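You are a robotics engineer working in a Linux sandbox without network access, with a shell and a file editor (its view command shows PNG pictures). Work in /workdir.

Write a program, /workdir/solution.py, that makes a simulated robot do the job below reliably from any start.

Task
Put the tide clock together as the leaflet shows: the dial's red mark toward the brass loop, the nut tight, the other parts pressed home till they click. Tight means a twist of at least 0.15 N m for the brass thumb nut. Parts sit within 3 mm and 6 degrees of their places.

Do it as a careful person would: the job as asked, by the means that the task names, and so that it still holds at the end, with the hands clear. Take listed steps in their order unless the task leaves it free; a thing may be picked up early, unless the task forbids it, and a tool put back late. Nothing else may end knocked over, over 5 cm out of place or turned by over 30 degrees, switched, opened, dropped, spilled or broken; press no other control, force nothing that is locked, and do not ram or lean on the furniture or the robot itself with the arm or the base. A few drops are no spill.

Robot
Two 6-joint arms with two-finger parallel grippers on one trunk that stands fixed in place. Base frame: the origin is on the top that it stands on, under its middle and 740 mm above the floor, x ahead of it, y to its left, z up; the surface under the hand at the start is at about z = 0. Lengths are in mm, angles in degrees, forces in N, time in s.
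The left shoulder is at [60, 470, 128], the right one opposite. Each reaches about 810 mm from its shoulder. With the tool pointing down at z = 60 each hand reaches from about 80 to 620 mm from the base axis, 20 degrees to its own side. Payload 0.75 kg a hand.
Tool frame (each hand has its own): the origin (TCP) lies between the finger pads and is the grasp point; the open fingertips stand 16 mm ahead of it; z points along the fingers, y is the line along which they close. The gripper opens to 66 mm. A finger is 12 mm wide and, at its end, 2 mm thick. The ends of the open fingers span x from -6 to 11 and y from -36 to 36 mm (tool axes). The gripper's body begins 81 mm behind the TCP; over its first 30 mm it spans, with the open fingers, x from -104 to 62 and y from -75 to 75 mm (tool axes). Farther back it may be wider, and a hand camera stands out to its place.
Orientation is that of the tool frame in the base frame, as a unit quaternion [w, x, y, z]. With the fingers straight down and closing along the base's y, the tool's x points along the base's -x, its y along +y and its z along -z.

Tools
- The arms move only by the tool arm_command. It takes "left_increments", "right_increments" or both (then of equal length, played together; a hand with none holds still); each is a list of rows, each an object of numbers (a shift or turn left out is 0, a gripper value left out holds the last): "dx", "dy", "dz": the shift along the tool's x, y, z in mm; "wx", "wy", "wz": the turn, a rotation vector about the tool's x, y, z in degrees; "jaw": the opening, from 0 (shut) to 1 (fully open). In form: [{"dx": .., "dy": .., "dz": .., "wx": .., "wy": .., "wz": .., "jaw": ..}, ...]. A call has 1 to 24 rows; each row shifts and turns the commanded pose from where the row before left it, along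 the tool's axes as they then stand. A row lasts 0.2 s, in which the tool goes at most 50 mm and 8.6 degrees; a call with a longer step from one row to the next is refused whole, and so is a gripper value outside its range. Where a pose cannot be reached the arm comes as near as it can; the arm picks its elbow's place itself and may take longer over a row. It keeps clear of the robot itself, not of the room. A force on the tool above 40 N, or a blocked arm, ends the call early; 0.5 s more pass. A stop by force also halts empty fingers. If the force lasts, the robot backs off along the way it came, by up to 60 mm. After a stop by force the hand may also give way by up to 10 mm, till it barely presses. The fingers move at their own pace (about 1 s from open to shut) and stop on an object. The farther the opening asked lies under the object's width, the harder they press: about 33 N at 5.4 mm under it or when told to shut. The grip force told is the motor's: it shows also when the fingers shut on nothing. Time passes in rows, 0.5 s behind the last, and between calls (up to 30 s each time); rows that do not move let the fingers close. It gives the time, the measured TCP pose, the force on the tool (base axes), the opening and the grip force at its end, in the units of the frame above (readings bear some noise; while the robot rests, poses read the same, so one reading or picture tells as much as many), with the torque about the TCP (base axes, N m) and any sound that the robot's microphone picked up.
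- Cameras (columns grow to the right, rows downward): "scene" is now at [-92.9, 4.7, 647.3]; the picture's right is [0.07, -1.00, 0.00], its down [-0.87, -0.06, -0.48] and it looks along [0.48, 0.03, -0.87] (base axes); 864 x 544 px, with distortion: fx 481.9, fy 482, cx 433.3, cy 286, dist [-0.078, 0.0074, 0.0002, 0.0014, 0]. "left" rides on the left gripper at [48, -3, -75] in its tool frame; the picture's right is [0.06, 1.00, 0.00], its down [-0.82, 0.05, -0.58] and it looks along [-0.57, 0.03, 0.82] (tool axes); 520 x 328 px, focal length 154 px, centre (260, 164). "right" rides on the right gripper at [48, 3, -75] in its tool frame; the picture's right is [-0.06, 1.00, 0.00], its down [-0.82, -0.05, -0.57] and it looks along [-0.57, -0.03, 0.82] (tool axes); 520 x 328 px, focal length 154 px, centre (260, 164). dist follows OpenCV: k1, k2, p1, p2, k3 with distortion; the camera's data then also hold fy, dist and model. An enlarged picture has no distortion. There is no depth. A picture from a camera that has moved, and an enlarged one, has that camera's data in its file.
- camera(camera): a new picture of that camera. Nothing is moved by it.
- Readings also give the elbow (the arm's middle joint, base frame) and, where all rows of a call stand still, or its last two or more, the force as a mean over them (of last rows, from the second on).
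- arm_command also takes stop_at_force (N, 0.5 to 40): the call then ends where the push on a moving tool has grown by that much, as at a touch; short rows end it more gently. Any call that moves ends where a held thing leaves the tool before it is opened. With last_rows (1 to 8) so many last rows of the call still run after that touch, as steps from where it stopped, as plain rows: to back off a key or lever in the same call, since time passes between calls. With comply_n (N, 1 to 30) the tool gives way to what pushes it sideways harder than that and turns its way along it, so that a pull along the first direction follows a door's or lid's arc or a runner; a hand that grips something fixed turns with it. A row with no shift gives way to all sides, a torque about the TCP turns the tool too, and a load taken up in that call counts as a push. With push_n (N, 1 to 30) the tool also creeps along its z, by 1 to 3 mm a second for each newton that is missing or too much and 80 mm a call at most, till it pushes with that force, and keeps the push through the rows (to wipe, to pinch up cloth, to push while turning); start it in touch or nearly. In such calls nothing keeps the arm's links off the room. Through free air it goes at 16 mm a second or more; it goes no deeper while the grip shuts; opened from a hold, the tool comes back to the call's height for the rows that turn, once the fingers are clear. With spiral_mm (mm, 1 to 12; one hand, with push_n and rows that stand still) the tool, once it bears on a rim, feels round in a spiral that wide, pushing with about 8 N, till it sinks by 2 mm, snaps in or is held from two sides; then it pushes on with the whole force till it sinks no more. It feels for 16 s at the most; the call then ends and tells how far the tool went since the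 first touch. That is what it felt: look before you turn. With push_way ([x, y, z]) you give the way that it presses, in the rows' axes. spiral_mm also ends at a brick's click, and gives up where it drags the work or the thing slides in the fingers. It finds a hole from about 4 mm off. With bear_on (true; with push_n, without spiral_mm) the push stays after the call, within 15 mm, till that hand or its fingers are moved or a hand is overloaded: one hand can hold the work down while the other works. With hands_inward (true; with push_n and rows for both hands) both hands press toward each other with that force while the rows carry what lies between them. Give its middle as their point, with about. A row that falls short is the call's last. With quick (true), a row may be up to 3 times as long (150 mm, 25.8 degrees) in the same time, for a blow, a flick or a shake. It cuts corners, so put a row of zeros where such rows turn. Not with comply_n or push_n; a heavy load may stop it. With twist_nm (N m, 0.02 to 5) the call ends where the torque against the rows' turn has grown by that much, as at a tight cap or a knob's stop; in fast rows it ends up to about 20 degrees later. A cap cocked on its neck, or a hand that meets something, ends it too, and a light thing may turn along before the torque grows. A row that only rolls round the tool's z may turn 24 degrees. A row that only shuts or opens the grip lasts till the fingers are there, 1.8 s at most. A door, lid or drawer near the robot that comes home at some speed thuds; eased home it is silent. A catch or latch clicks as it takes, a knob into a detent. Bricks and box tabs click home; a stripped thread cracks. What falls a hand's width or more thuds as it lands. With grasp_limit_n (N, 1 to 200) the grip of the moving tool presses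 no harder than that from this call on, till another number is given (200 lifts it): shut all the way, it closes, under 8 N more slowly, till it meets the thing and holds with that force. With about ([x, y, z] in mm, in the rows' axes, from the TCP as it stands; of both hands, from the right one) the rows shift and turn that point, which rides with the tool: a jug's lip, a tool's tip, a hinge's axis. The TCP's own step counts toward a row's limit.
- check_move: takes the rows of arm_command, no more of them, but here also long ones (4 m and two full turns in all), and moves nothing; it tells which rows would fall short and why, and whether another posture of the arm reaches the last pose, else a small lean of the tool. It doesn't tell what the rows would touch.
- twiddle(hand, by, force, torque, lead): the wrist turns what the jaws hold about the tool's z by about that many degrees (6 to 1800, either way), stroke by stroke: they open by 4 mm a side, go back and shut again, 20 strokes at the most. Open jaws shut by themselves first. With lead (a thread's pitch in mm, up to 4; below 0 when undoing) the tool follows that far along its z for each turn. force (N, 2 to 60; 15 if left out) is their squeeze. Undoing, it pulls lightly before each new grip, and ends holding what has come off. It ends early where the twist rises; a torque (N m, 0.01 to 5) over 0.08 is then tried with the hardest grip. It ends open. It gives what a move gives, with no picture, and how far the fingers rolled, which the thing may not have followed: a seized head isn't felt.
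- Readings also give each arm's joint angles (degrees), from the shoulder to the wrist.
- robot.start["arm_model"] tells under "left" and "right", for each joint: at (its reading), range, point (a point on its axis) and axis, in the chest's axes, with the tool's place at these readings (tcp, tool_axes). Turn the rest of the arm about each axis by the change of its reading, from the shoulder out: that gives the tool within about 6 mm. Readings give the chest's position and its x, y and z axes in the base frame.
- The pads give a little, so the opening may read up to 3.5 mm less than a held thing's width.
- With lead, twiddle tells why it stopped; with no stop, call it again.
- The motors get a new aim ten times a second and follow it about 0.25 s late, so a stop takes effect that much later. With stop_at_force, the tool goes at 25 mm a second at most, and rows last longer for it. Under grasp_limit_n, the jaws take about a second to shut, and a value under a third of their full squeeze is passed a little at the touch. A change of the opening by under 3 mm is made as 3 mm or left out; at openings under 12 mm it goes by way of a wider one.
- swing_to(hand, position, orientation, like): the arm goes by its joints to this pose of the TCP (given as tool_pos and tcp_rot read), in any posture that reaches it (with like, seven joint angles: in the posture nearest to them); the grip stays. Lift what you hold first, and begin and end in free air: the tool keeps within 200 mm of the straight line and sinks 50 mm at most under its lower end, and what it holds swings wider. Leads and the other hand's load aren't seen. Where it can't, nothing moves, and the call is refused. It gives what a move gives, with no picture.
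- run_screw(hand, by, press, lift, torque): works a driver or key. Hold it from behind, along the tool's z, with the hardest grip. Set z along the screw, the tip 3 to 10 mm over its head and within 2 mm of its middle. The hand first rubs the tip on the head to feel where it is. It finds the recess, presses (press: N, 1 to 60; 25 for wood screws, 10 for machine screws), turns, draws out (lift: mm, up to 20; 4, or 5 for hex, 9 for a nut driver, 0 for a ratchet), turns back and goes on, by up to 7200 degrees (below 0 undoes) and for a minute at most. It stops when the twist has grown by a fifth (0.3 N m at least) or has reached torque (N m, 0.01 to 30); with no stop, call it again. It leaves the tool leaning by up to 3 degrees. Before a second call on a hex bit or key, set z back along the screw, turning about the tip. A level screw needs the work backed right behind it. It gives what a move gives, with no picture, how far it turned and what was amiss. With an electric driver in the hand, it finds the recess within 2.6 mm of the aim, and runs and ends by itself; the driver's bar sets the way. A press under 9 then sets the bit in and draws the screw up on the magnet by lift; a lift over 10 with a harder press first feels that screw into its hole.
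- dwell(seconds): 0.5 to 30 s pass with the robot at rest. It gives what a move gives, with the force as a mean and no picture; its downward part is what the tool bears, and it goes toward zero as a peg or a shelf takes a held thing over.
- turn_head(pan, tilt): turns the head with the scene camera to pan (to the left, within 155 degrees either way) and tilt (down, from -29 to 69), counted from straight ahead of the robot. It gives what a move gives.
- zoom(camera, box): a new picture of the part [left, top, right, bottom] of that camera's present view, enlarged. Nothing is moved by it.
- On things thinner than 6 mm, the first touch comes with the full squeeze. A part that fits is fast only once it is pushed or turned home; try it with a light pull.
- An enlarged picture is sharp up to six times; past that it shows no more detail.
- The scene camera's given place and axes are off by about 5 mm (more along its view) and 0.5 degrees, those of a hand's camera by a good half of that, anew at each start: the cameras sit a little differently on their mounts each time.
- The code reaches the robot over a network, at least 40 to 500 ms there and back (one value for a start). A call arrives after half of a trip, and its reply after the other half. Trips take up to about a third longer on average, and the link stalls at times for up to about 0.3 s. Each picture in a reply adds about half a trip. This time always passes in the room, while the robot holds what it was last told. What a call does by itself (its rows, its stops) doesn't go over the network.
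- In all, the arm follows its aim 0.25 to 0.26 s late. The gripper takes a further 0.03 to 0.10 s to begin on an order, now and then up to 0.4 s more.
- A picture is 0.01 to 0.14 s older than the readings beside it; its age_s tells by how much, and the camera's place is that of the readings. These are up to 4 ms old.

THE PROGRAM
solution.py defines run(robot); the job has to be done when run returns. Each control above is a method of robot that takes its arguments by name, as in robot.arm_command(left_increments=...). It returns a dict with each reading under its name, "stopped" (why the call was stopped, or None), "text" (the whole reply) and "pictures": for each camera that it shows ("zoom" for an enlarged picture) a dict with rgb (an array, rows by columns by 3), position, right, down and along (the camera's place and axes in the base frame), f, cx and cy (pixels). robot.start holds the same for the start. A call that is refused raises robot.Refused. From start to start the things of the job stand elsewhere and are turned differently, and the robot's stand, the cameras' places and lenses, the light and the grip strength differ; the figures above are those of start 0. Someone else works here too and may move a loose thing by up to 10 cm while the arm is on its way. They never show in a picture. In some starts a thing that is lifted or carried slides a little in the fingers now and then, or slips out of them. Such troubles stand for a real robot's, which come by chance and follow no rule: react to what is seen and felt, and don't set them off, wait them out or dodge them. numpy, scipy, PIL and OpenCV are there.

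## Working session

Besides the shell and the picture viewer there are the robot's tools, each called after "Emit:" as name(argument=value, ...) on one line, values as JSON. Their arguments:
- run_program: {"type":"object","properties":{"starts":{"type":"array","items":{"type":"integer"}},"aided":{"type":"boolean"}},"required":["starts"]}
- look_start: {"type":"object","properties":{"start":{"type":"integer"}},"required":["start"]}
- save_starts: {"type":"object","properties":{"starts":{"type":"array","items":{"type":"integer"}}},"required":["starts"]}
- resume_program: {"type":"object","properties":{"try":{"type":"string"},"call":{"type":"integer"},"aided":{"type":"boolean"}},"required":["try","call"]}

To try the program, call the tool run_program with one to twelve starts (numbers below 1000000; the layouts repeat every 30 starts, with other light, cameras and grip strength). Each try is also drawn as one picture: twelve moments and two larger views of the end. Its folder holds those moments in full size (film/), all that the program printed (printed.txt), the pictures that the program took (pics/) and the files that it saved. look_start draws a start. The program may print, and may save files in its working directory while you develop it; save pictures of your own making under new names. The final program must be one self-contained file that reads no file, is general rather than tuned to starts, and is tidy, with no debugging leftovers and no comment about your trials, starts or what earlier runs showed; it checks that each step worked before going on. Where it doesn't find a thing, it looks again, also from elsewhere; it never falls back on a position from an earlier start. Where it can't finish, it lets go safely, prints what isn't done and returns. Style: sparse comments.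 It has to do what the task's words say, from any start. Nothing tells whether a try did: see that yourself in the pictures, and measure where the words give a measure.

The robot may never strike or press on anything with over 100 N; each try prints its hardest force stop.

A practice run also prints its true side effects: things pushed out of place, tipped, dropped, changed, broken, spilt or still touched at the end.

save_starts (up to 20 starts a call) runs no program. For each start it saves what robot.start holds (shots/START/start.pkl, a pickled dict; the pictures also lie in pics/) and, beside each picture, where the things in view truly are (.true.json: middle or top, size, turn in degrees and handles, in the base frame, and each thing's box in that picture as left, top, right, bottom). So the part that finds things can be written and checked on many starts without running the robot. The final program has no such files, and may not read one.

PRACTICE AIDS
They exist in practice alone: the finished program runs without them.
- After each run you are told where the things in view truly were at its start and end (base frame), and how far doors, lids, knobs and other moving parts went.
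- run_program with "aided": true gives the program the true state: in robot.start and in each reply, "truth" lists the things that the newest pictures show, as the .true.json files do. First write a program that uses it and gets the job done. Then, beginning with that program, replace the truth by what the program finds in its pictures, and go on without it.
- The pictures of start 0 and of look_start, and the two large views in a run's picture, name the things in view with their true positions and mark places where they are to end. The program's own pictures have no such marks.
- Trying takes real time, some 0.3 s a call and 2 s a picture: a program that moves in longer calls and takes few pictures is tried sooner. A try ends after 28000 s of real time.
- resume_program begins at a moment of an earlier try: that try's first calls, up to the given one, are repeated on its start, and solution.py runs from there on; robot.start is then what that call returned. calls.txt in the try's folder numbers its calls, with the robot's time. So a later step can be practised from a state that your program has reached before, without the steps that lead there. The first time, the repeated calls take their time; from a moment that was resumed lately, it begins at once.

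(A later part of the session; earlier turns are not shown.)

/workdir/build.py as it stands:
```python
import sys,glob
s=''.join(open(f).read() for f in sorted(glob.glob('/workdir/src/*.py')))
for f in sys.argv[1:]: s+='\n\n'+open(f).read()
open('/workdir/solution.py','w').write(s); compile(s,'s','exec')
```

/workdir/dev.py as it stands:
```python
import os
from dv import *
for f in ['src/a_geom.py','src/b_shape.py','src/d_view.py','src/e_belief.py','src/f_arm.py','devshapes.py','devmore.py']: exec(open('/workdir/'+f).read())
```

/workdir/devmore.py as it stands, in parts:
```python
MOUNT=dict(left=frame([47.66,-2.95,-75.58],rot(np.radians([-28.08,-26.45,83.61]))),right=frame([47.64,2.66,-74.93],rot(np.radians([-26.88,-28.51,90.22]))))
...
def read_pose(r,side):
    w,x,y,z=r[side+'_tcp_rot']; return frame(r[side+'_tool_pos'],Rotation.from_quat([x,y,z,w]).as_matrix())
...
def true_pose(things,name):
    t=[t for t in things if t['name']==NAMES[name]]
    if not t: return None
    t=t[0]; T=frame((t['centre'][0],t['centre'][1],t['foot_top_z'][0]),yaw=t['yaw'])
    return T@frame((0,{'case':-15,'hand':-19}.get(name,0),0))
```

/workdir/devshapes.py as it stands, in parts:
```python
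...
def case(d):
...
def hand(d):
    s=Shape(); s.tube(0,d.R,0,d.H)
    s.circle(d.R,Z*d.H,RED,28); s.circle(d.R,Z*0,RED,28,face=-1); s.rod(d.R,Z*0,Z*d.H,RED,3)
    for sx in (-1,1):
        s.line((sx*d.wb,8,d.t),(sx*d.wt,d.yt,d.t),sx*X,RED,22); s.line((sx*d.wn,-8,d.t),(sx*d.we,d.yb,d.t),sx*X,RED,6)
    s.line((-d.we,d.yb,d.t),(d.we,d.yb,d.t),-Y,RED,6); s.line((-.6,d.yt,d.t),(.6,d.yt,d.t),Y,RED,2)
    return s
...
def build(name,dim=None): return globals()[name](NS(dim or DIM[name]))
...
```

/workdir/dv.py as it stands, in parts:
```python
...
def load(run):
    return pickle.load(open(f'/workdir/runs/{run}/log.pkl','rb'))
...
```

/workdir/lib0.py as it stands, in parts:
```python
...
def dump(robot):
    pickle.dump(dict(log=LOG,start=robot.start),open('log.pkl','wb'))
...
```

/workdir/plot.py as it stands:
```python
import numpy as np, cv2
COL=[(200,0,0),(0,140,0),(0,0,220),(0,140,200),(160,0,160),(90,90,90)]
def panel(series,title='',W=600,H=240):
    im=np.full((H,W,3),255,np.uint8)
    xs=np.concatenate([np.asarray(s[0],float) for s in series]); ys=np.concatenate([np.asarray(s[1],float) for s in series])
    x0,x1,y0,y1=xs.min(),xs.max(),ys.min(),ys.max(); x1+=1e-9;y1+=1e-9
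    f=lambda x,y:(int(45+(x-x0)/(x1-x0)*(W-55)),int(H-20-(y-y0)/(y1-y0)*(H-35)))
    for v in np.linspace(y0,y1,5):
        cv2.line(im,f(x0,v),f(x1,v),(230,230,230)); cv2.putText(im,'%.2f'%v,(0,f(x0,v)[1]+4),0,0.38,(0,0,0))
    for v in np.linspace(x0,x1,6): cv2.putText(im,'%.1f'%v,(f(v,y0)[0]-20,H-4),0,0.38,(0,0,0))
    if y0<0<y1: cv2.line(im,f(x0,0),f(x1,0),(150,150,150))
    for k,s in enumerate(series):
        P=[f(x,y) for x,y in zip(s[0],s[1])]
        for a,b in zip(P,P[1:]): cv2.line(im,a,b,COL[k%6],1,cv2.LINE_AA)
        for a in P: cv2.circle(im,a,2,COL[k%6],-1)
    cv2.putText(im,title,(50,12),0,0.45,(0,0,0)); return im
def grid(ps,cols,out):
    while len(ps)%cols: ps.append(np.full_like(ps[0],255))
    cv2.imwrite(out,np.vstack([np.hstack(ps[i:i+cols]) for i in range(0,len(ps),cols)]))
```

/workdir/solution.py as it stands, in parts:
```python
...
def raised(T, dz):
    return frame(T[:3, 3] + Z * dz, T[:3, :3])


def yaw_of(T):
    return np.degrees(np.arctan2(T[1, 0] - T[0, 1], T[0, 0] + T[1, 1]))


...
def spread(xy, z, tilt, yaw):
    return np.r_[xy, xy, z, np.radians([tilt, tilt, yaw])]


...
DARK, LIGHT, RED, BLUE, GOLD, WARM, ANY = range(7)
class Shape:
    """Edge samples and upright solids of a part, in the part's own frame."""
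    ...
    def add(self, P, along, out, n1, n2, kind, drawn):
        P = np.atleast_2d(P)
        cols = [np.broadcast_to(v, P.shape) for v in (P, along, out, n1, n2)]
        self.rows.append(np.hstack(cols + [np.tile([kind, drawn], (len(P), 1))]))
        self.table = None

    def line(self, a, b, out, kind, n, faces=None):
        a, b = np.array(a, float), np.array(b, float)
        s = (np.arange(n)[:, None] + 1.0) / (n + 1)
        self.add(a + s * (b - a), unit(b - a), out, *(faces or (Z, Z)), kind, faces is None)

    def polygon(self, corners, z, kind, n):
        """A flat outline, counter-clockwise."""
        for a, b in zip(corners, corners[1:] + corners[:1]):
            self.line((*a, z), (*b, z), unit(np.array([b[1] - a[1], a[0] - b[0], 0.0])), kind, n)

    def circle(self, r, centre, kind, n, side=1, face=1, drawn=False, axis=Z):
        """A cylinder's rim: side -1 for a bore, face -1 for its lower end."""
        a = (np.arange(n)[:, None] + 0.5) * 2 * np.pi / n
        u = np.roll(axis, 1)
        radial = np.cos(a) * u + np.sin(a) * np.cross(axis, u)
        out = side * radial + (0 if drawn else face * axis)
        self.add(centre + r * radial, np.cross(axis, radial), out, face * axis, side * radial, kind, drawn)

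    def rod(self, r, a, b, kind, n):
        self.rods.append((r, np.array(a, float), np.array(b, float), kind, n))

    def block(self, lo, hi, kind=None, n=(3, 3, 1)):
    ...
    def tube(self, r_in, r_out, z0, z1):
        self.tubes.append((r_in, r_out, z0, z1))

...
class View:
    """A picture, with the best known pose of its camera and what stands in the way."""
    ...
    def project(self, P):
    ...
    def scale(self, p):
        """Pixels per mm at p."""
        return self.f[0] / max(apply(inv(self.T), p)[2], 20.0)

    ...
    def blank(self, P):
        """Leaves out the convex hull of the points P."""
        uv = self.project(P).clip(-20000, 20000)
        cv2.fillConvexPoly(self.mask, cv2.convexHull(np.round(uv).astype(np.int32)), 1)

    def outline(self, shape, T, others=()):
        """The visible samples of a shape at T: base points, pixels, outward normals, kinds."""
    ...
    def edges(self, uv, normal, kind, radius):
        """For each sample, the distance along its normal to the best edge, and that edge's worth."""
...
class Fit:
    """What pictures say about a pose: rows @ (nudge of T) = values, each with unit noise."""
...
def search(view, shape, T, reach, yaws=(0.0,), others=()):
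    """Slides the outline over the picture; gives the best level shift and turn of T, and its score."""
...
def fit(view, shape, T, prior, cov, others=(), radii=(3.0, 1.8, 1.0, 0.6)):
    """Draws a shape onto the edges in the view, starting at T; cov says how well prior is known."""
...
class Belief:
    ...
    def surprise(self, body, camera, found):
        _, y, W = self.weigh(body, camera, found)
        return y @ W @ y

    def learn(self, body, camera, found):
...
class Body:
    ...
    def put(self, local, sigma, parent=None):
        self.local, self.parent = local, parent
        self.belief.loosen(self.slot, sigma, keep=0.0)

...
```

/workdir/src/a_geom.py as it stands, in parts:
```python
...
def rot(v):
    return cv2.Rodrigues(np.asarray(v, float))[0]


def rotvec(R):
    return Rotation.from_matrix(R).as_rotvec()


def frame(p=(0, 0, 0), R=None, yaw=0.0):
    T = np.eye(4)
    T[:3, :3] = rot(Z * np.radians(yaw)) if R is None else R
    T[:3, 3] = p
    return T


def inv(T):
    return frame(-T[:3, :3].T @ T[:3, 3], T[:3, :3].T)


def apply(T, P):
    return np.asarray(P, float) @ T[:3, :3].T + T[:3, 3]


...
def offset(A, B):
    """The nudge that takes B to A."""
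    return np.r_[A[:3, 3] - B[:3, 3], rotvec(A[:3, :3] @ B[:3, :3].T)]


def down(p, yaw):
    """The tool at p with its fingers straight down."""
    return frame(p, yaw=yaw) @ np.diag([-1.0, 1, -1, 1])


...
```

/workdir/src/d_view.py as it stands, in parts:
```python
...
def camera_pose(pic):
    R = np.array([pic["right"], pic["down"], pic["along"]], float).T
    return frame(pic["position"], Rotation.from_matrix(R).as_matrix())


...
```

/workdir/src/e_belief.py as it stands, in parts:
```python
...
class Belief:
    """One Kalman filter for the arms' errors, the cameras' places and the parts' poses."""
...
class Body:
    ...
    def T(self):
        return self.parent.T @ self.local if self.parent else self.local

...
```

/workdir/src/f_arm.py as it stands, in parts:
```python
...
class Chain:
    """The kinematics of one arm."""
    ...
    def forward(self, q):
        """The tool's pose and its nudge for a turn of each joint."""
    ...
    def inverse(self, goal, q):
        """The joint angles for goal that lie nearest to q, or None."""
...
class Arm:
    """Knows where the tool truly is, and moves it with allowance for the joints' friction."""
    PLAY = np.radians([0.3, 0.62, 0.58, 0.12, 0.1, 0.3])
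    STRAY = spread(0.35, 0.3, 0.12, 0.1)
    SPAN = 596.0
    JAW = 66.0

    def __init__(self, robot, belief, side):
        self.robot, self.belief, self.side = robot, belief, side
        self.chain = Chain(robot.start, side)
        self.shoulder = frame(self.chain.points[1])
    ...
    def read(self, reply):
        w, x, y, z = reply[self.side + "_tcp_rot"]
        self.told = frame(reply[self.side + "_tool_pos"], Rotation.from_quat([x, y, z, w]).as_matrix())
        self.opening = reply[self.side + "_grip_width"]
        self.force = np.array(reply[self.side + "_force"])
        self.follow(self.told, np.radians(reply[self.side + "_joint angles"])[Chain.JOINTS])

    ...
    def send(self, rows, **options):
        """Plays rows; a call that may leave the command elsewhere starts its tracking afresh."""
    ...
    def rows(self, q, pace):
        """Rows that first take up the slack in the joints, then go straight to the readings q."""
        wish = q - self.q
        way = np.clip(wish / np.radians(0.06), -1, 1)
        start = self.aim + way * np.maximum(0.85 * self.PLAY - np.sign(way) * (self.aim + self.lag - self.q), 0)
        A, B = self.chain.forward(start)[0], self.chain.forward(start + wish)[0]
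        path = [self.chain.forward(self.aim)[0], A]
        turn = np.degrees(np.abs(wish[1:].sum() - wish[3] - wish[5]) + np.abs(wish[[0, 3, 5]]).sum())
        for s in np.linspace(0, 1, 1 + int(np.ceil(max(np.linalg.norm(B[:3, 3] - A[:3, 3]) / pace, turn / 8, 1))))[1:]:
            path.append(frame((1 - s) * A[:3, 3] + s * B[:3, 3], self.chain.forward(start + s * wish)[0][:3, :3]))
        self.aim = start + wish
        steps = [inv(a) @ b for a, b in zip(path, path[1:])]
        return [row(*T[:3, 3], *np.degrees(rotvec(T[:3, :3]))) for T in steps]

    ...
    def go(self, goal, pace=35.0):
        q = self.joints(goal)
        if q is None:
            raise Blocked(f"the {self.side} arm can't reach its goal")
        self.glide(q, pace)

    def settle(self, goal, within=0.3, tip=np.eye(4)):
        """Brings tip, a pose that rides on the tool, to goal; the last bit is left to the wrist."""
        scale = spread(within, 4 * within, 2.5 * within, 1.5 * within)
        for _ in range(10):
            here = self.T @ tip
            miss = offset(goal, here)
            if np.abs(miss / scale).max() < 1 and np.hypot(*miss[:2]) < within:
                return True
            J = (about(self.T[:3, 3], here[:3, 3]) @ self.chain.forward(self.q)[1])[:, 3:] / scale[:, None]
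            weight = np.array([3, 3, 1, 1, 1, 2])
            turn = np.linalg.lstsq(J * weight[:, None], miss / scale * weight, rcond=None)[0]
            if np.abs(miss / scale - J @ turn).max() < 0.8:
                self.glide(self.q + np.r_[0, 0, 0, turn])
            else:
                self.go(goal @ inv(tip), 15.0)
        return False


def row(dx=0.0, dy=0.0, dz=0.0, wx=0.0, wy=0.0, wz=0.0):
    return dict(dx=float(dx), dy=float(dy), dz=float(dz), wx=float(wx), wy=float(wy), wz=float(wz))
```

View /workdir/v/a.png

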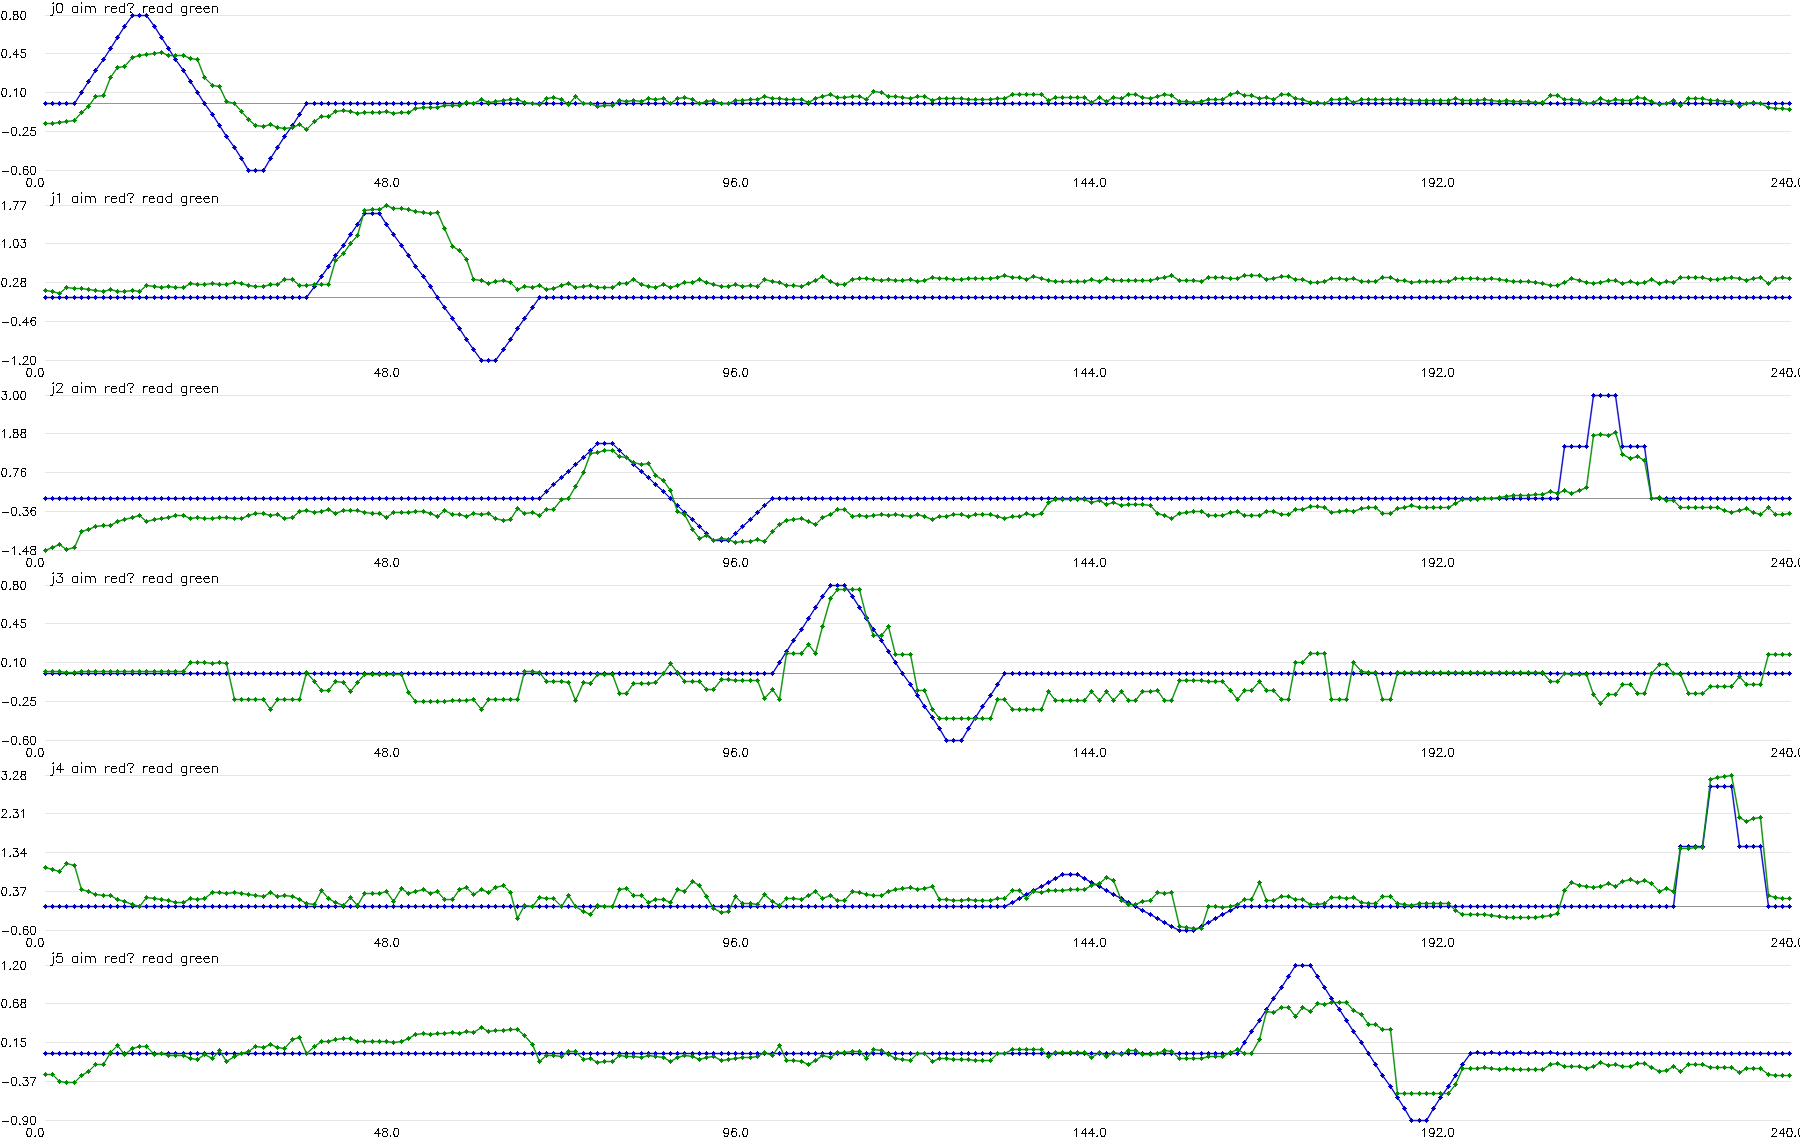

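```bash
cd /workdir; cat > e6.py <<'E'
def run(robot):
    import pickle
    B=Belief(); L=Arm(robot,B,'left'); R=Arm(robot,B,'right')
    R.go(down((200,-300,280),0))
    L.go(down((356,63,140),-20)); L.go(down((356,63,90),-20)); log=[]
    def step(tag,d,n=1,still=0,pic=False):
        A=L.chain.forward(L.aim)[0]; L.aim=L.aim+np.radians(d); T=inv(A)@L.chain.forward(L.aim)[0]
        r=L.send([row(*T[:3,3]/n,*np.degrees(rotvec(T[:3,:3]))/n)]*n+[row()]*still)
        p={k:v for k,v in robot.camera(camera='left')['pictures']['left'].items() if k!='rgb'} if pic else None
        log.append((tag,np.degrees(L.aim),np.degrees(L.q),r,p))
    for i in range(2): step('zero',np.zeros(6),pic=True)
    for j,s in ((0,.1),(1,.2),(2,.2),(3,.1),(4,.1),(5,.15)):
        for k in [1]*8+[0]*1+[-1]*12+[0]*1+[1]*4: step('j%d'%j,np.eye(6)[j]*s*k,pic=j in(0,4))
    print(log[-1][3]['text']); print(log[0][4])
    pickle.dump((log,robot.start),open('log.pkl','wb'))
E
python3 build.py e6.py
```

```text
(no output)
```

Emit:
run_program(starts=[0])

```text
start 0: the program ran to its end; ended at 169 s after 215 calls; force stops 0; side effects: none; picture: runs/012_start0/film.png
truly, at the start (base frame, mm): tide clock case middle [371.0, 64.0, 21.0], turned -87.0 degrees; tide dial middle [378.0, 294.0, 6.0], turned -119.0 degrees; clock cell middle [201.0, 32.0, 7.0], turned 15.0 degrees; clock movement middle [200.0, 293.0, 23.0], turned 37.0 degrees; brass thumb nut middle [216.0, 166.0, 4.0], turned -1.0 degrees; red clock hand middle [118.0, -179.0, 6.0], turned -65.0 degrees; blue clock rim middle [376.0, -156.0, 9.0], turned -80.0 degrees; cell cradle middle [205.0, -65.0, 7.0], turned -90.0 degrees; green hopper middle [405.0, -325.0, 25.0], turned -90.0 degrees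; white sleeve middle [310.0, -340.0, 11.0], turned -90.0 degrees; leaflet middle [589.0, 70.0, 133.0], turned -90.0 degrees; grounds tray middle [210.0, -359.0, 19.0], turned -180.0 degrees; cone burr middle [320.0, -420.0, 13.0], turned -90.0 degrees; ring burr middle [410.0, -420.0, 10.0], turned -90.0 degrees
truly, at the end (base frame, mm): tide clock case middle [384.0, 116.0, 21.0], turned -86.0 degrees; tide dial middle [378.0, 294.0, 6.0], turned -119.0 degrees; clock cell middle [201.0, 32.0, 7.0], turned 15.0 degrees; clock movement middle [200.0, 293.0, 23.0], turned 37.0 degrees; brass thumb nut middle [216.0, 166.0, 4.0], turned -1.0 degrees; red clock hand middle [118.0, -179.0, 6.0], turned -65.0 degrees; blue clock rim middle [376.0, -156.0, 9.0], turned -80.0 degrees; cell cradle middle [205.0, -65.0, 7.0], turned -90.0 degrees; leaflet middle [589.0, 70.0, 133.0], turned -90.0 degrees; grounds tray middle [210.0, -359.0, 19.0], turned -180.0 degrees; white sleeve middle [310.0, -340.0, 11.0], turned -90.0 degrees; cone burr middle [320.0, -420.0, 13.0], turned -90.0 degrees; green hopper middle [405.0, -325.0, 25.0], turned -90.0 degrees; ring burr middle [410.0, -420.0, 10.0], turned -90.0 degrees; table mill box middle [370.0, -540.0, 95.0], turned -90.0 degrees
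time_s: 168.9
left_tool_pos: [355.4, 66.1, 81.1]
left_tcp_rot: [-0.005, 0.176, 0.984, 0.003]
left_force: [0.6, -1.2, 0.4]
left_ft_torque: [0.02, 0.04, -0.01]
left_grip_width: 66.0
left_grasp_force: 0.1
left_joint angles: [53.8, 32.3, 0.0, 71.0, 0.2, 77.4, 33.4]
left_elbow: [185.0, 300.0, 350.2]
right_tool_pos: [198.4, -306.1, 277.9]
right_tcp_rot: [0.003, 0.001, 1.0, 0.004]
right_force: [-0.6, -1.2, -0.2]
right_ft_torque: [0.01, 0.04, 0.02]
right_grip_width: 66.0
right_grasp_force: 0.1
right_joint angles: [49.7, -26.9, 0.0, 106.3, 0.2, 100.1, 49.8]
right_elbow: [7.1, -533.0, 422.9]
left joints allow a turn about the tool's z of: [200.0, -140.0]
chest position: [-0.1, 0.0, 128.0]
chest axes: [[1.0, 0.0, 0.0], [0.0, 1.0, 0.0], [0.0, 0.0, 1.0]]
head pan, tilt: [4.1, 61.0]
{'position': array([309.9,  77.4, 164.3]), 'right': array([ 2.856e-01,  9.583e-01, -1.000e-04]), 'down': array([ 0.7838, -0.2336,  0.5753]), 'along': array([ 0.5513, -0.1644, -0.818 ]), 'f': 153.5, 'cx': 260.0, 'cy': 164.0, 'age_s': 0.035}
```

```bash
cd /workdir; cat > x.py <<'E'
from dev import *
from plot import *
L,st=pickle.load(open('runs/012_start0/log.pkl','rb')); ch=Chain(st,'left')
A=np.array([l[1] for l in L]);Q=np.array([l[2] for l in L]); n=np.arange(len(L))
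Jr=np.array([np.array(l[3]['left_joint angles'])[Chain.JOINTS] for l in L])
k=[i for i,l in enumerate(L) if l[4]]
Qc=np.array([np.degrees(ch.inverse(camera_pose(L[i][4])@inv(MOUNT['left']),np.radians(Jr[i]))) for i in k])
grid([panel([(n,A[:,j]-A[0,j]),(n,Q[:,j]-A[0,j]),(n,Jr[:,j]-A[0,j]),(k,Qc[:,j]-A[0,j])],'j%d aim blue, ik green, joints red, cam orange'%j,1500,190) for j in range(6)],1,'v/a.png')
d=np.array([offset(read_pose(L[i][3],'left'),camera_pose(L[i][4])@inv(MOUNT['left'])) for i in k])*[1,1,1,57.3,57.3,57.3]; print('told-cam',d.mean(0),d.std(0))
d=np.array([offset(ch.forward(np.radians(Jr[i]))[0],camera_pose(L[i][4])@inv(MOUNT['left'])) for i in k])*[1,1,1,57.3,57.3,57.3]; print('fk-cam',d.mean(0),d.std(0))
print('joint-camik',(Jr[k]-Qc).mean(0),(Jr[k]-Qc).std(0))
def elbow(q):
    T=np.eye(4)
    for axis,point,angle in list(zip(ch.axes,ch.points,q-ch.at))[:2]: R=rot(axis*angle); T=T@frame(point-R@point,R)
    return apply(T,ch.points[2])
d=np.array([L[i][3]['left_elbow']-elbow(np.radians(q)) for i,q in zip(k,Qc)]); print('elbow',d.mean(0),d.std(0))
for s in range(6):
    st=pickle.load(open(f'shots/{s}/start.pkl','rb'))
    for side in('left','right'):
        c=Chain(st,side); M=camera_pose(st['pictures'][side])@inv(MOUNT[side]); q=np.radians(np.array(st[side+'_joint angles'])[Chain.JOINTS])
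        print(s,side,offset(read_pose(st,side),M)*[1,1,1,57.3,57.3,57.3],offset(c.forward(q)[0],M)*[1,1,1,57.3,57.3,57.3],st['chest position'])
print(st['arm_model']['left'])
E
python3 x.py
```

```text
told-cam [-0.34 -0.52 -0.18  0.02  0.06  0.01] [0.13 0.16 0.1  0.04 0.05 0.05]
fk-cam [-0.5  -0.51 -0.31  0.05  0.06  0.04] [0.28 0.19 0.34 0.04 0.05 0.04]
joint-camik [ 0.07  0.1  -0.11  0.02  0.09  0.11] [0.03 0.04 0.06 0.04 0.03 0.03]
elbow [-0.1  -0.3  -0.26] [0.32 0.27 0.35]
0 left [-0.1  -0.2  -0.07  0.08  0.06  0.03] [-0.23 -0.81 -0.31  0.06  0.04  0.  ] [-0.1, 0.0, 128.0]
0 right [-1.33 -0.81 -0.19  0.    0.05 -0.  ] [-1.14 -1.1  -0.1   0.11  0.07 -0.02] [-0.1, 0.0, 128.0]
1 left [-0.33 -0.31  0.04 -0.05  0.05 -0.02] [-0.38 -0.56  0.06 -0.09  0.01 -0.04] [0.0, 0.0, 128.0]
1 right [-1.17 -0.57 -0.08 -0.05  0.04 -0.04] [-0.95 -0.8  -0.54 -0.12  0.12 -0.12] [0.0, 0.0, 128.0]
2 left [-0.58 -0.   -0.13 -0.07  0.02  0.07] [-0.31  0.03 -0.37  0.   -0.01  0.02] [0.0, 0.0, 127.9]
2 right [-0.72 -0.21 -0.16  0.    0.01  0.06] [-0.83 -0.36 -0.02  0.01  0.02  0.  ] [0.0, 0.0, 127.9]
3 left [ 0.38  0.06 -0.06 -0.02 -0.07 -0.05] [ 0.36 -0.16 -0.56  0.   -0.01 -0.08] [0.2, 0.1, 127.8]
3 right [ 1.03 -0.77  0.04 -0.   -0.   -0.07] [ 1.4  -0.91 -0.28 -0.05 -0.   -0.16] [0.2, 0.1, 127.8]
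4 left [-0.12  0.18 -0.05 -0.07 -0.06  0.04] [ 0.19  0.43 -0.3   0.05 -0.09  0.1 ] [0.2, 0.0, 127.8]
4 right [-0.63  0.79  0.58  0.03 -0.02  0.02] [-0.22  1.06  0.49  0.05 -0.11  0.02] [0.2, 0.0, 127.8]
5 left [ 0.18  0.24  0.18  0.07  0.01 -0.03] [ 0.53  0.44 -0.39  0.07 -0.05  0.06] [0.0, 0.1, 127.9]
5 right [ 0.34  0.65 -0.01  0.    0.04  0.07] [ 0.43  1.14 -0.38  0.06 -0.07  0.07] [0.0, 0.1, 127.9]
{'at': [52.54, 20.66, 0.0, 59.39, 0.03, 101.24, 52.16], 'range': [[-175.0, 175.0], [-104.0, 70.0], [0.0, 0.0], [2.0, 178.0], [-175.0, 175.0], [-105.0, 126.0], [-175.0, 175.0]], 'point': [[60.0, 470.0, -48.0], [60.0, 470.0, 0.0], [60.0, 470.0, 0.0], [158.3, 341.8, 259.7], [278.1, 185.4, 294.3], [338.0, 107.2, 311.6], [336.5, 109.1, 206.9]], 'axis': [[0.0, 0.0, -1.0], [0.7938, 0.6082, 0.0], [0.0, 0.0, 0.0], [0.7938, 0.6082, 0.0], [-0.5991, 0.7818, -0.1728], [0.7938, 0.6082, -0.0005], [0.0141, -0.0176, 0.9997]], 'slides': [False, False, False, False, False, False, False], 'tcp': [335.3, 110.7, 111.9], 'tool_axes': [[-0.9999, 0.0058, 0.0134], [0.006, 0.9998, 0.0175], [-0.0133, 0.0176, -0.9998]]}
```

View /workdir/v/a.png

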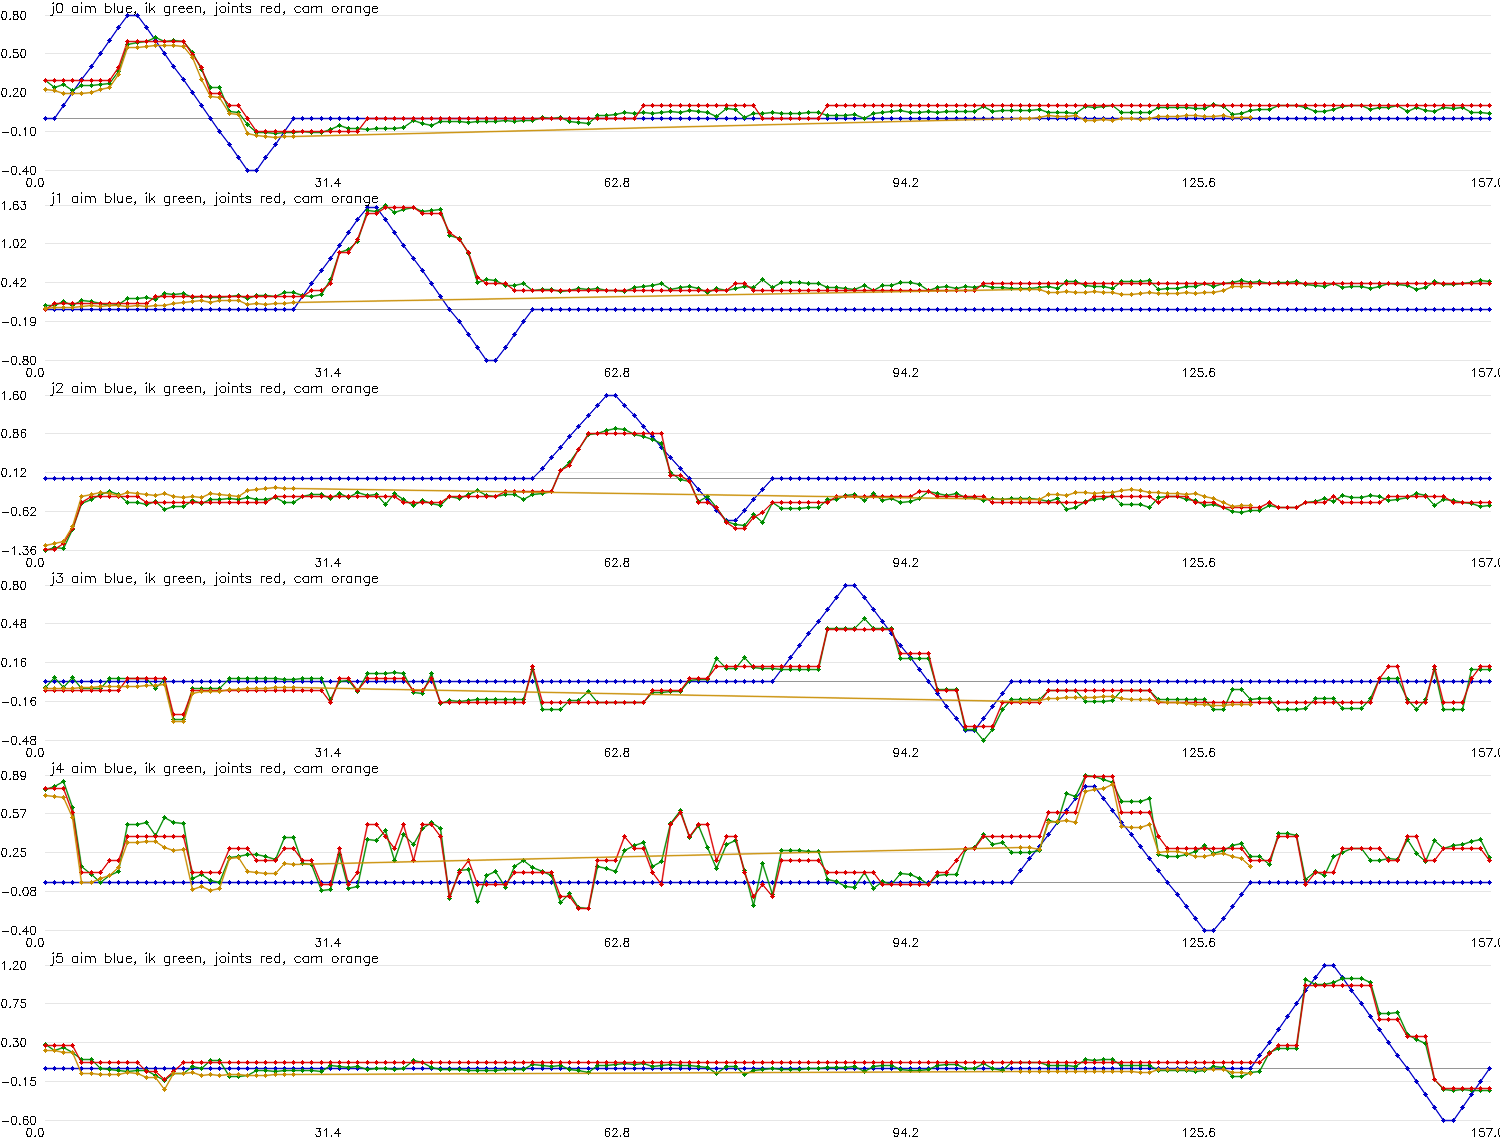

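```bash
cd /workdir
cat > src/c_parts.py <<'E'


# ---------------------------------------------------------------- the kit
# Each frame lies under the part's axis. The loop, the red mark and the hand's tip
# lie toward +y, the cell's gold end toward +x.

SIDES = (-1, 1)


def case_shape(bare=True):
    s = Shape()
    s.tube(74.4, 85, 0, 36)
    s.tube(74.4, 79, 36, 41)
    s.circle(85, Z * 36, WARM, 90)
    s.circle(85, Z * 4, WARM, 90, face=-1)
    for r, side, n in ((15.8, 1, 28), (8.9, -1, 16)):
        s.circle(r, np.array([0, 99, 32.8]), GOLD, n, side)
        s.circle(r, np.array([0, 99, 28.2]), GOLD, n, side, -1)
    if not bare:
        return s
    s.circle(74.4, Z * 41, LIGHT, 90, side=-1, drawn=True)
    s.block((-26, 43, 11.4), (26, 58, 12.6))
    for a in SIDES:
        for b in SIDES:
            s.block((a * 27.7, b * 16.2, 11.4), (a * 30.9, b * 30.9, 17.6), DARK, (1, 5, 1))
            s.block((a * 16.2, b * 27.7, 11.4), (a * 30.9, b * 30.9, 17.6), DARK, (5, 1, 1))
            s.block((a * 15.1, 50.5 + b * 7.5, 11.4), (a * 20.9, 50.5 + b * 10.3, 17.2), DARK, (2, 1, 1))
        s.block((a * 26.3, 43.5, 11.4), (a * 29.3, 57.5, 23))
        s.polygon([(a * 38 + u * 6.1, 47.5 + v * 6.1) for u, v in ((-1, -1), (1, -1), (1, 1), (-1, 1))], 11.4, BLUE, 4)
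        for z, face in ((12.6, Z), (11.4, -Z)):
            s.line((-14, 50.5 + a * 7.5, z), (14, 50.5 + a * 7.5, z), a * Y + face, DARK, 8, (face, a * Y))
    return s


def cell_shape():
    s, axis = Shape(), Z * 7
    s.block((-25, -5, 2), (23.6, 5, 12))
    s.rod(6.8, axis - X * 25, axis + X * 8.9, BLUE, 16)
    s.rod(6.8, axis + X * 8.9, axis + X * 23.6, GOLD, 7)
    s.circle(6.8, axis - X * 25, BLUE, 24, face=-1, axis=X)
    s.circle(6.8, axis + X * 23.6, GOLD, 24, axis=X)
    a = np.linspace(0, 2 * np.pi, 24, endpoint=False)[:, None]
    radial = np.cos(a) * Y + np.sin(a) * Z
    s.add(axis + X * 8.9 + 6.8 * radial, np.cross(X, radial), X, radial, radial, BLUE, True)
    return s


def movement_shape():
    s = Shape()
    s.block((-26.75, -26.75, 0.2), (26.75, 26.75, 16.9), DARK, (16, 16, 4))
    s.tube(0, 3.9, 17, 37.3)
    s.tube(0, 2, 37.3, 46)
    s.rod(3.9, Z * 17, Z * 37.3, GOLD, 8)
    s.circle(3.9, Z * 17, GOLD, 14, face=-1)
    s.circle(3.9, Z * 37.3, GOLD, 14)
    s.rod(2, Z * 39, Z * 45.6, ANY, 3)
    return s


def dial_shape():
    s = Shape()
    s.tube(0, 73, 0, 3.2)
    s.tube(0, 11.8, 3.2, 12)
    s.circle(70.8, Z * 3.2, DARK, 72, drawn=True)
    s.circle(69.7, Z * 3.2, DARK, 72, side=-1, drawn=True)
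    s.polygon([(-11.65, 45.1), (11.65, 45.1), (0, 69.7)], 3.2, RED, 10)
    s.circle(11.8, Z * 12, GOLD, 32)
    s.circle(11.8, Z * 3.2, GOLD, 32, face=-1)
    s.rod(11.8, Z * 3.2, Z * 12, GOLD, 2)
    s.circle(4.35, Z * 12, ANY, 16, side=-1, drawn=True)
    return s


def nut_shape():
    s = Shape()
    s.tube(0, 13.5, 0, 7.5)
    s.circle(13.5, Z * 7.5, ANY, 72)
    s.circle(13.5, Z * 0, ANY, 72, face=-1)
    s.rod(13.5, Z * 0, Z * 8, ANY, 2)
    s.circle(4.3, Z * 8, ANY, 28, side=-1, drawn=True)
    return s


def hand_shape():
    s = Shape()
    s.tube(0, 7.4, 0, 11.4)
    s.polygon([(-5.2, -20), (5.2, -20)], 1.3, RED, 0)
    s.circle(7.4, Z * 11.4, RED, 28)
    s.circle(7.4, Z * 0, RED, 28, face=-1)
    s.rod(7.4, Z * 0, Z * 11.4, RED, 3)
    for a in SIDES:
        s.line((a * 4.1, 8, 1.3), (a * 1.4, 58.2, 1.3), a * X, RED, 22)
        s.line((a * 3.5, -8, 1.3), (a * 5.2, -20, 1.3), a * X, RED, 6)
    s.line((-5.2, -20, 1.3), (5.2, -20, 1.3), -Y, RED, 6)
    s.line((-0.6, 58.2, 1.3), (0.6, 58.2, 1.3), Y, RED, 2)
    return s


def rim_shape():
    s = Shape()
    s.tube(76, 84, 7, 15)
    s.circle(86, Z * 16, BLUE, 90)
    s.circle(85.85, Z * 0, BLUE, 90, face=-1)
    s.circle(75.9, Z * 18, BLUE, 90, side=-1)
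    s.circle(73.9, Z * 5.8, BLUE, 90, side=-1, face=-1)
    return s


def finger_shape(opening):
    """The outline of both fingers as the hand's camera sees it, in the tool frame."""
    s = Shape()
    for a in SIDES:
        tip, inner, back, top, heel = ((x, a * (opening / 2 + y), z) for x, y, z in (
            (8.28, 2.1, 15.84), (8.28, 0, 15.84), (-1.57, 0, 15.74), (14.44, 15.7, -15), (-12, 2.7, -15)))
        for p, q, out, n in ((tip, top, X + Z, 14), (tip, inner, X + Z, 2),
                             (inner, back, Z - a * Y, 10), (back, heel, -X - a * Y, 14)):
            s.line(p, q, out, DARK, n, (-Z, Z))
    return s


def finger_hulls(opening):
    lower = [(9.5, -0.7, 16.5), (9.5, 3, 16.5), (-3, -0.7, 16.5), (15.5, 17, -14), (-14, 2, -15),
             (-26, 5, -50), (20, 32, -40), (-26, 32, -50)]
    upper = [(23, 2, -25), (23, 32, -25), (23, 2, -62), (23, 32, -62), (-20, 4, -50), (-20, 32, -50)]
    return [(np.array(P) + Y * opening / 2) * (1, a, 1) for a in SIDES for P in (lower, upper)]
E
sed -i '/s.polygon(\[(-5.2, -20), (5.2, -20)\], 1.3, RED, 0)/d' src/c_parts.py
cat > src/g_eye.py <<'E'


# ---------------------------------------------------------------- looking

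class Part(Body):
    """width: across the grip; depth: how far over its foot the fingertips stay; seat: its place in the case."""

    def __init__(self, belief, name, shape, radius, height, width=0.0, depth=0.0, seat=(0, 0, 0), period=360):
        super().__init__(belief, frame(), spread(1, 1, 1, 1))
        self.name, self.shape, self.radius, self.height = name, shape, radius, height
        self.width, self.depth, self.seat, self.period = width, depth, frame(seat), period
        self.known = False

    def lay(self, T, xy, yaw):
        """Takes the part to lie on the table at about T."""
        self.put(frame((*T[:2, 3], 0), yaw=yaw_of(T)), spread(xy, 0.15, 0.05, yaw if self.period else 0.01))
        self.known = True

    def hull(self):
        a = np.linspace(0, 2 * np.pi, 16, endpoint=False)
        return apply(self.T, [(self.radius * np.cos(t), self.radius * np.sin(t), z) for t in a for z in (0, self.height)])


class Eye(Body):
    """A camera, on the head or on an arm."""

    def __init__(self, robot, belief, name, arm=None):
        self.robot, self.name, self.arm = robot, name, arm
        self.whole = View(robot.start["pictures"][name])
        if arm:
            super().__init__(belief, inv(arm.told) @ self.whole.T, spread(2.5, 3.5, 0.3, 0.3), arm)
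        else:
            super().__init__(belief, self.whole.T, spread(5, 6, 0.6, 0.6))

    def zoom(self, P, margin):
        """An enlarged picture of the points P, or None if they are out of sight."""
        self.whole.T = self.T
        P = P[apply(inv(self.T), P)[:, 2] > 25]
        if not len(P):
            return None
        uv, size = self.whole.project(P), np.array([self.whole.w, self.whole.h])
        pad = margin * self.whole.scale(P.mean(0))
        lo, hi = np.maximum(uv.min(0) - pad, 0), np.minimum(uv.max(0) + pad, size)
        if (hi - lo).min() < 4:
            return None
        half = size / 2 * np.clip(((hi - lo) / size).max(), 1 / 6, 1)
        middle = np.clip((lo + hi) / 2, half, size - half)
        box = [float(v) for v in (*(middle - half), *(middle + half))]
        return View(self.robot.zoom(camera=self.name, box=box)["pictures"]["zoom"], self.T)

    def find_fingers(self):
        """Learns from the open fingers where the camera truly sits on the hand."""
        arm, shape = self.arm, finger_shape(self.arm.opening)
        view = self.zoom(apply(arm.T, [(0, -36, 16), (0, 36, 16), (14, 0, -15), (-12, 0, -15)]), 10)
        found = fit(view, shape, arm.T, arm.T, self.belief.doubt(arm, self), radii=(6, 4, 3, 2, 1.4, 1, 0.6))
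        if found.support > 0.6:
            self.belief.learn(arm, self, found)
        return found.support > 0.6
E
cat > src/h_job.py <<'E'


# ---------------------------------------------------------------- the job

TIP = 15.8


class Job:
    def __init__(self, robot):
        self.robot, self.belief = robot, Belief()
        self.left, self.right = (Arm(robot, self.belief, side) for side in ("left", "right"))
        for arm in (self.left, self.right):
            arm.eye = Eye(robot, self.belief, arm.side, arm)
        self.scene = Eye(robot, self.belief, "scene")
        self.case = Part(self.belief, "case", case_shape(), 115, 41)
        self.cell = Part(self.belief, "cell", cell_shape(), 27, 14, 13.6, 2.5, (0, 50.5, 12.6))
        self.movement = Part(self.belief, "movement", movement_shape(), 38, 47, 53.5, 5, (0, 0, 11.4), 90)
        self.dial = Part(self.belief, "dial", dial_shape(), 73, 12, 23.7, 5, (0, 0, 28.4))
        self.nut = Part(self.belief, "nut", nut_shape(), 14, 8, 27, 1.5, (0, 0, 40.4), 0)
        self.hand = Part(self.belief, "hand", hand_shape(), 59, 12, 14.9, 2.5, (0, 0, 49))
        self.rim = Part(self.belief, "rim", rim_shape(), 86, 18, 12, 6.5, (0, 0, 35.5), 0)
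        self.parts = [self.case, self.cell, self.movement, self.dial, self.nut, self.hand, self.rim]

    def picture(self, eye, parts, margin=6.0):
        view = eye.zoom(np.vstack([p.hull() for p in parts]), margin)
        if view:
            for arm in (self.left, self.right):
                held = [p.width for p in self.parts if p.parent is arm]
                if eye.arm in (None, arm):
                    for hull in finger_hulls(max([arm.opening] + held)):
                        view.blank(apply(arm.T, hull))
        return view

    def measure(self, eye, view, part, reach=0.0):
        """Fits a part in a view, up to reach from where it is expected."""
        view.T = eye.T
        cov = self.belief.doubt(part, eye)
        others = [(p.shape, p.T) for p in self.parts if p is not part and p.known]
        doubt = 3 * np.sqrt(cov[0, 0] + cov[1, 1])
        T = part.T
        if max(reach, doubt) > 2.5:
            turn = np.degrees(np.sqrt(cov[5, 5]))
            T = search(view, part.shape, T, max(reach, doubt), np.arange(-2, 3) * turn if part.period and turn > 1 else [0], others)[0]
        return fit(view, part.shape, T, part.T, cov, others, (3, 2, 1.4, 1, 0.6))

    def look(self, eye, *parts):
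        view = self.picture(eye, parts, 6 + 2 * np.sqrt(np.trace(self.belief.doubt(parts[0], eye)[:3, :3])))
        seen = []
        for part in parts:
            found = self.measure(eye, view, part) if view else Fit(part.T)
            good = found.support > 0.5 and self.belief.surprise(part, eye, found) < 40
            self.note(eye, view, part, found, good)
            if good:
                self.belief.learn(part, eye, found)
            seen.append(good)
        return all(seen)
E
cat >> src/f_arm.py <<'E'
E
python3 - <<'E'
s=open('/workdir/src/f_arm.py').read()
s=s.replace("PLAY = np.radians([0.3, 0.62, 0.58, 0.12, 0.1, 0.3])","PLAY = np.radians([0.27, 0.6, 0.45, 0.15, 0.15, 0.3])").replace("0.85 * self.PLAY","0.7 * self.PLAY")
s=s.replace('''    def settle(''','''    def jaws(self, opening):
        return self.send([dict(jaw=float(np.clip(opening / self.JAW, 0, 1)))])

    def settle(''').replace("within=0.3,","within=0.5,")
open('/workdir/src/f_arm.py','w').write(s)
E
cat > dbg.py <<'E'
import pickle
np.set_printoptions(precision=2,suppress=True,linewidth=200)
NAMES=dict(case='tide clock case',dial='tide dial',cell='clock cell',movement='clock movement',nut='brass thumb nut',hand='red clock hand',rim='blue clock rim')
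def true_pose(things,name):
    t=[t for t in things if t['name']==NAMES[name]]
    if not t: return None
    t=t[0]; T=frame((t['centre'][0],t['centre'][1],t['foot_top_z'][0]),yaw=t['yaw'])
    return T@frame((0,{'case':-15,'hand':-19}.get(name,0),0))
def six(d): return '[%s | %s]'%(' '.join('%.1f'%v for v in d[:3]),' '.join('%.1f'%v for v in np.degrees(d[3:])))
COUNT=[0]
def _note(self,eye,view,part,found,good):
    COUNT[0]+=1
    print('  look',COUNT[0],eye.name,part.name,'sup %.2f n %d chi %.0f'%(found.support,found.count,self.belief.surprise(part,eye,found) if found.count else 0),six(offset(found.T,part.T)),'' if good else 'BAD')
    if view is None: return
    im=view.rgb.astype(np.uint8).copy(); im[view.mask>0]=im[view.mask>0]*.8+[0,40,40]
    P,uv,n,k,_=view.outline(part.shape,found.T,[(p.shape,p.T) for p in self.parts if p is not part and p.known])
    if len(P):
        d,w=view.edges(uv,n,k,max(2,0.6*view.scale(found.T[:3,3])))
        for p,dd,ww in zip(uv,d,w): cv2.circle(im,(int(round(p[0]*16)),int(round(p[1]*16))),18,(0,255,0) if ww>.15 and abs(dd)<1.5 else (255,0,255),-1,cv2.LINE_AA,4)
    cv2.putText(im,'%d %s %.2f'%(COUNT[0],part.name,found.support),(4,16),0,.55,(255,255,0) if good else (255,0,0),2)
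    cv2.imwrite('L%03d.jpg'%COUNT[0],im[...,::-1])
Job.note=_note
KNOWN=('time_s','left_','right_','chest','head pan','left joints','right joints')
def extra(r): return ' / '.join(l for l in r['text'].split('\n') if l and not l.startswith(KNOWN))
class Spy:
    def __init__(s,r): s.r=r; s.start=r.start; s.Refused=r.Refused; s.truth=r.start.get('truth'); s.n=0
    def __getattr__(s,k):
        def f(**kw):
            o=getattr(s.r,k)(**kw); s.n+=1
            if k in('zoom','camera'): s.truth=o.get('truth')
            elif extra(o) and k!='check_move': print('  >>',s.n,k,extra(o)[:300])
            return o
        return f
def tell(robot,*names):
    for t in robot.truth or []:
        if t['name'] in [NAMES[n] for n in names]: print('  TRUE',t['name'],t['centre'],'yaw',t['yaw'],'tilt',t['tilt'],t['foot_top_z'])
E
cat > e7.py <<'E'
def begin(robot):
    robot=Spy(robot); J=Job(robot); L,R=J.left,J.right
    for p in J.parts: p.lay(true_pose(robot.start['truth'],p.name),3,3)
    for a in (L,R): print('fingers',a.eye.find_fingers(),a.eye.local[:3,3])
    R.go(down((200,-300,280),0)); L.go(down((260,360,280),0))
    for p in (J.case,J.dial,J.rim): J.look(J.scene,p)
    c=J.case.T[:3,3]
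    for yaw,d in ((0,(-20,30,130)),(-120,(-30,20,110)),(80,(-10,10,105))):
        L.go(down(c+d,yaw)); J.look(L.eye,J.case)
    print(np.degrees(L.errors[:6]))
    return robot,J,L,R
def state(L,part,goal,tag): print(tag,'miss',six(offset(part.T,goal)),'F',L.force,'w',L.opening)
def pick(J,L,part,G):
    L.go(raised(L.T,max(0,105-L.T[2,3]))); g=part.T@G; L.go(raised(g,105-g[2,3])); L.go(raised(g,55))
    J.look(L.eye,part); L.jaws(min(66,part.width+20)); L.go(raised(part.T@G,18)); J.look(L.eye,part)
    L.go(raised(part.T@G,5),10); ok=L.settle(part.T@G,0.7); print('at grip',ok,six(offset(L.T,part.T@G)),L.force)
    r=L.jaws(0); print('grip',L.opening,r[L.side+'_grasp_force'],six(offset(L.T,part.T@G)))
    g=inv(L.T)@part.T; g[1,3]=inv(G)[1,3]; part.put(g,spread(1,1,2,2),L)
    L.go(raised(L.T,25),10); J.look(L.eye,part); print('in hand',six(offset(part.local,inv(G))))
    L.go(raised(L.T,100-L.T[2,3]))
def over(J,L,part,goal,hs):
    for h in hs:
        L.go(raised(goal(),h)@inv(part.local),20); J.look(L.eye,J.case); J.look(L.eye,part)
def run(robot):
    robot,J,L,R=begin(robot)
    part=J.cell
    G=frame(Z*7)@frame(R=rot(X*np.radians(8)))@down((0,0,TIP+part.depth-7),0)@frame(-X*2.5)
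    pick(J,L,part,G); tell(robot,'cell')
    goal=lambda:J.case.T@part.seat
    over(J,L,part,goal,(55,22))
    print(L.settle(raised(goal(),14),.5,part.local)); state(L,part,goal(),'hover')
    for h in (11,8,5,2,-1,-4,-7,-10,-13):
        L.send([row(dz=1.5)]*2); state(L,part,goal(),'h%d'%h)
    J.look(L.eye,part); tell(robot,'cell')
    L.send([row()]*8,push_n=20); state(L,part,goal(),'push'); L.send([row()]); state(L,part,goal(),'after')
    J.look(L.eye,part); tell(robot,'cell')
    L.jaws(part.width+5); state(L,part,goal(),'open'); part.put(inv(J.case.T)@part.T,spread(1,1,2,2),J.case)
    L.go(raised(L.T,15),5);L.go(raised(L.T,50),20); L.jaws(66); J.look(L.eye,J.case,part); tell(robot,'cell'); print('seat',six(offset(part.local,part.seat)))
    part=J.movement
    G=down((0,0,TIP+part.depth),-90)@frame(-X*2.5)
    pick(J,L,part,G); tell(robot,'movement')
    goal=lambda:J.case.T@part.seat@frame(yaw=90)
    over(J,L,part,goal,(55,22))
    print(L.settle(raised(goal(),10),.5,part.local)); state(L,part,goal(),'hover')
    for h in (7,4,1,-2,-5,-8,-11):
        L.send([row(dz=1.5)]*2); state(L,part,goal(),'h%d'%h)
    J.look(L.eye,part); tell(robot,'movement')
    L.send([row()]*8,push_n=20,spiral_mm=2); state(L,part,goal(),'push'); L.send([row()]); state(L,part,goal(),'after')
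    J.look(L.eye,part); tell(robot,'movement')
    L.jaws(66); state(L,part,goal(),'open'); part.put(inv(J.case.T)@part.T,spread(1,1,2,2),J.case)
    L.go(raised(L.T,15),5);L.go(raised(L.T,50),20); J.look(L.eye,J.case,part); tell(robot,'movement'); print('seat',six(offset(part.local,part.seat)))
E
python3 build.py dbg.py e7.py
```

```text
(no output)
```

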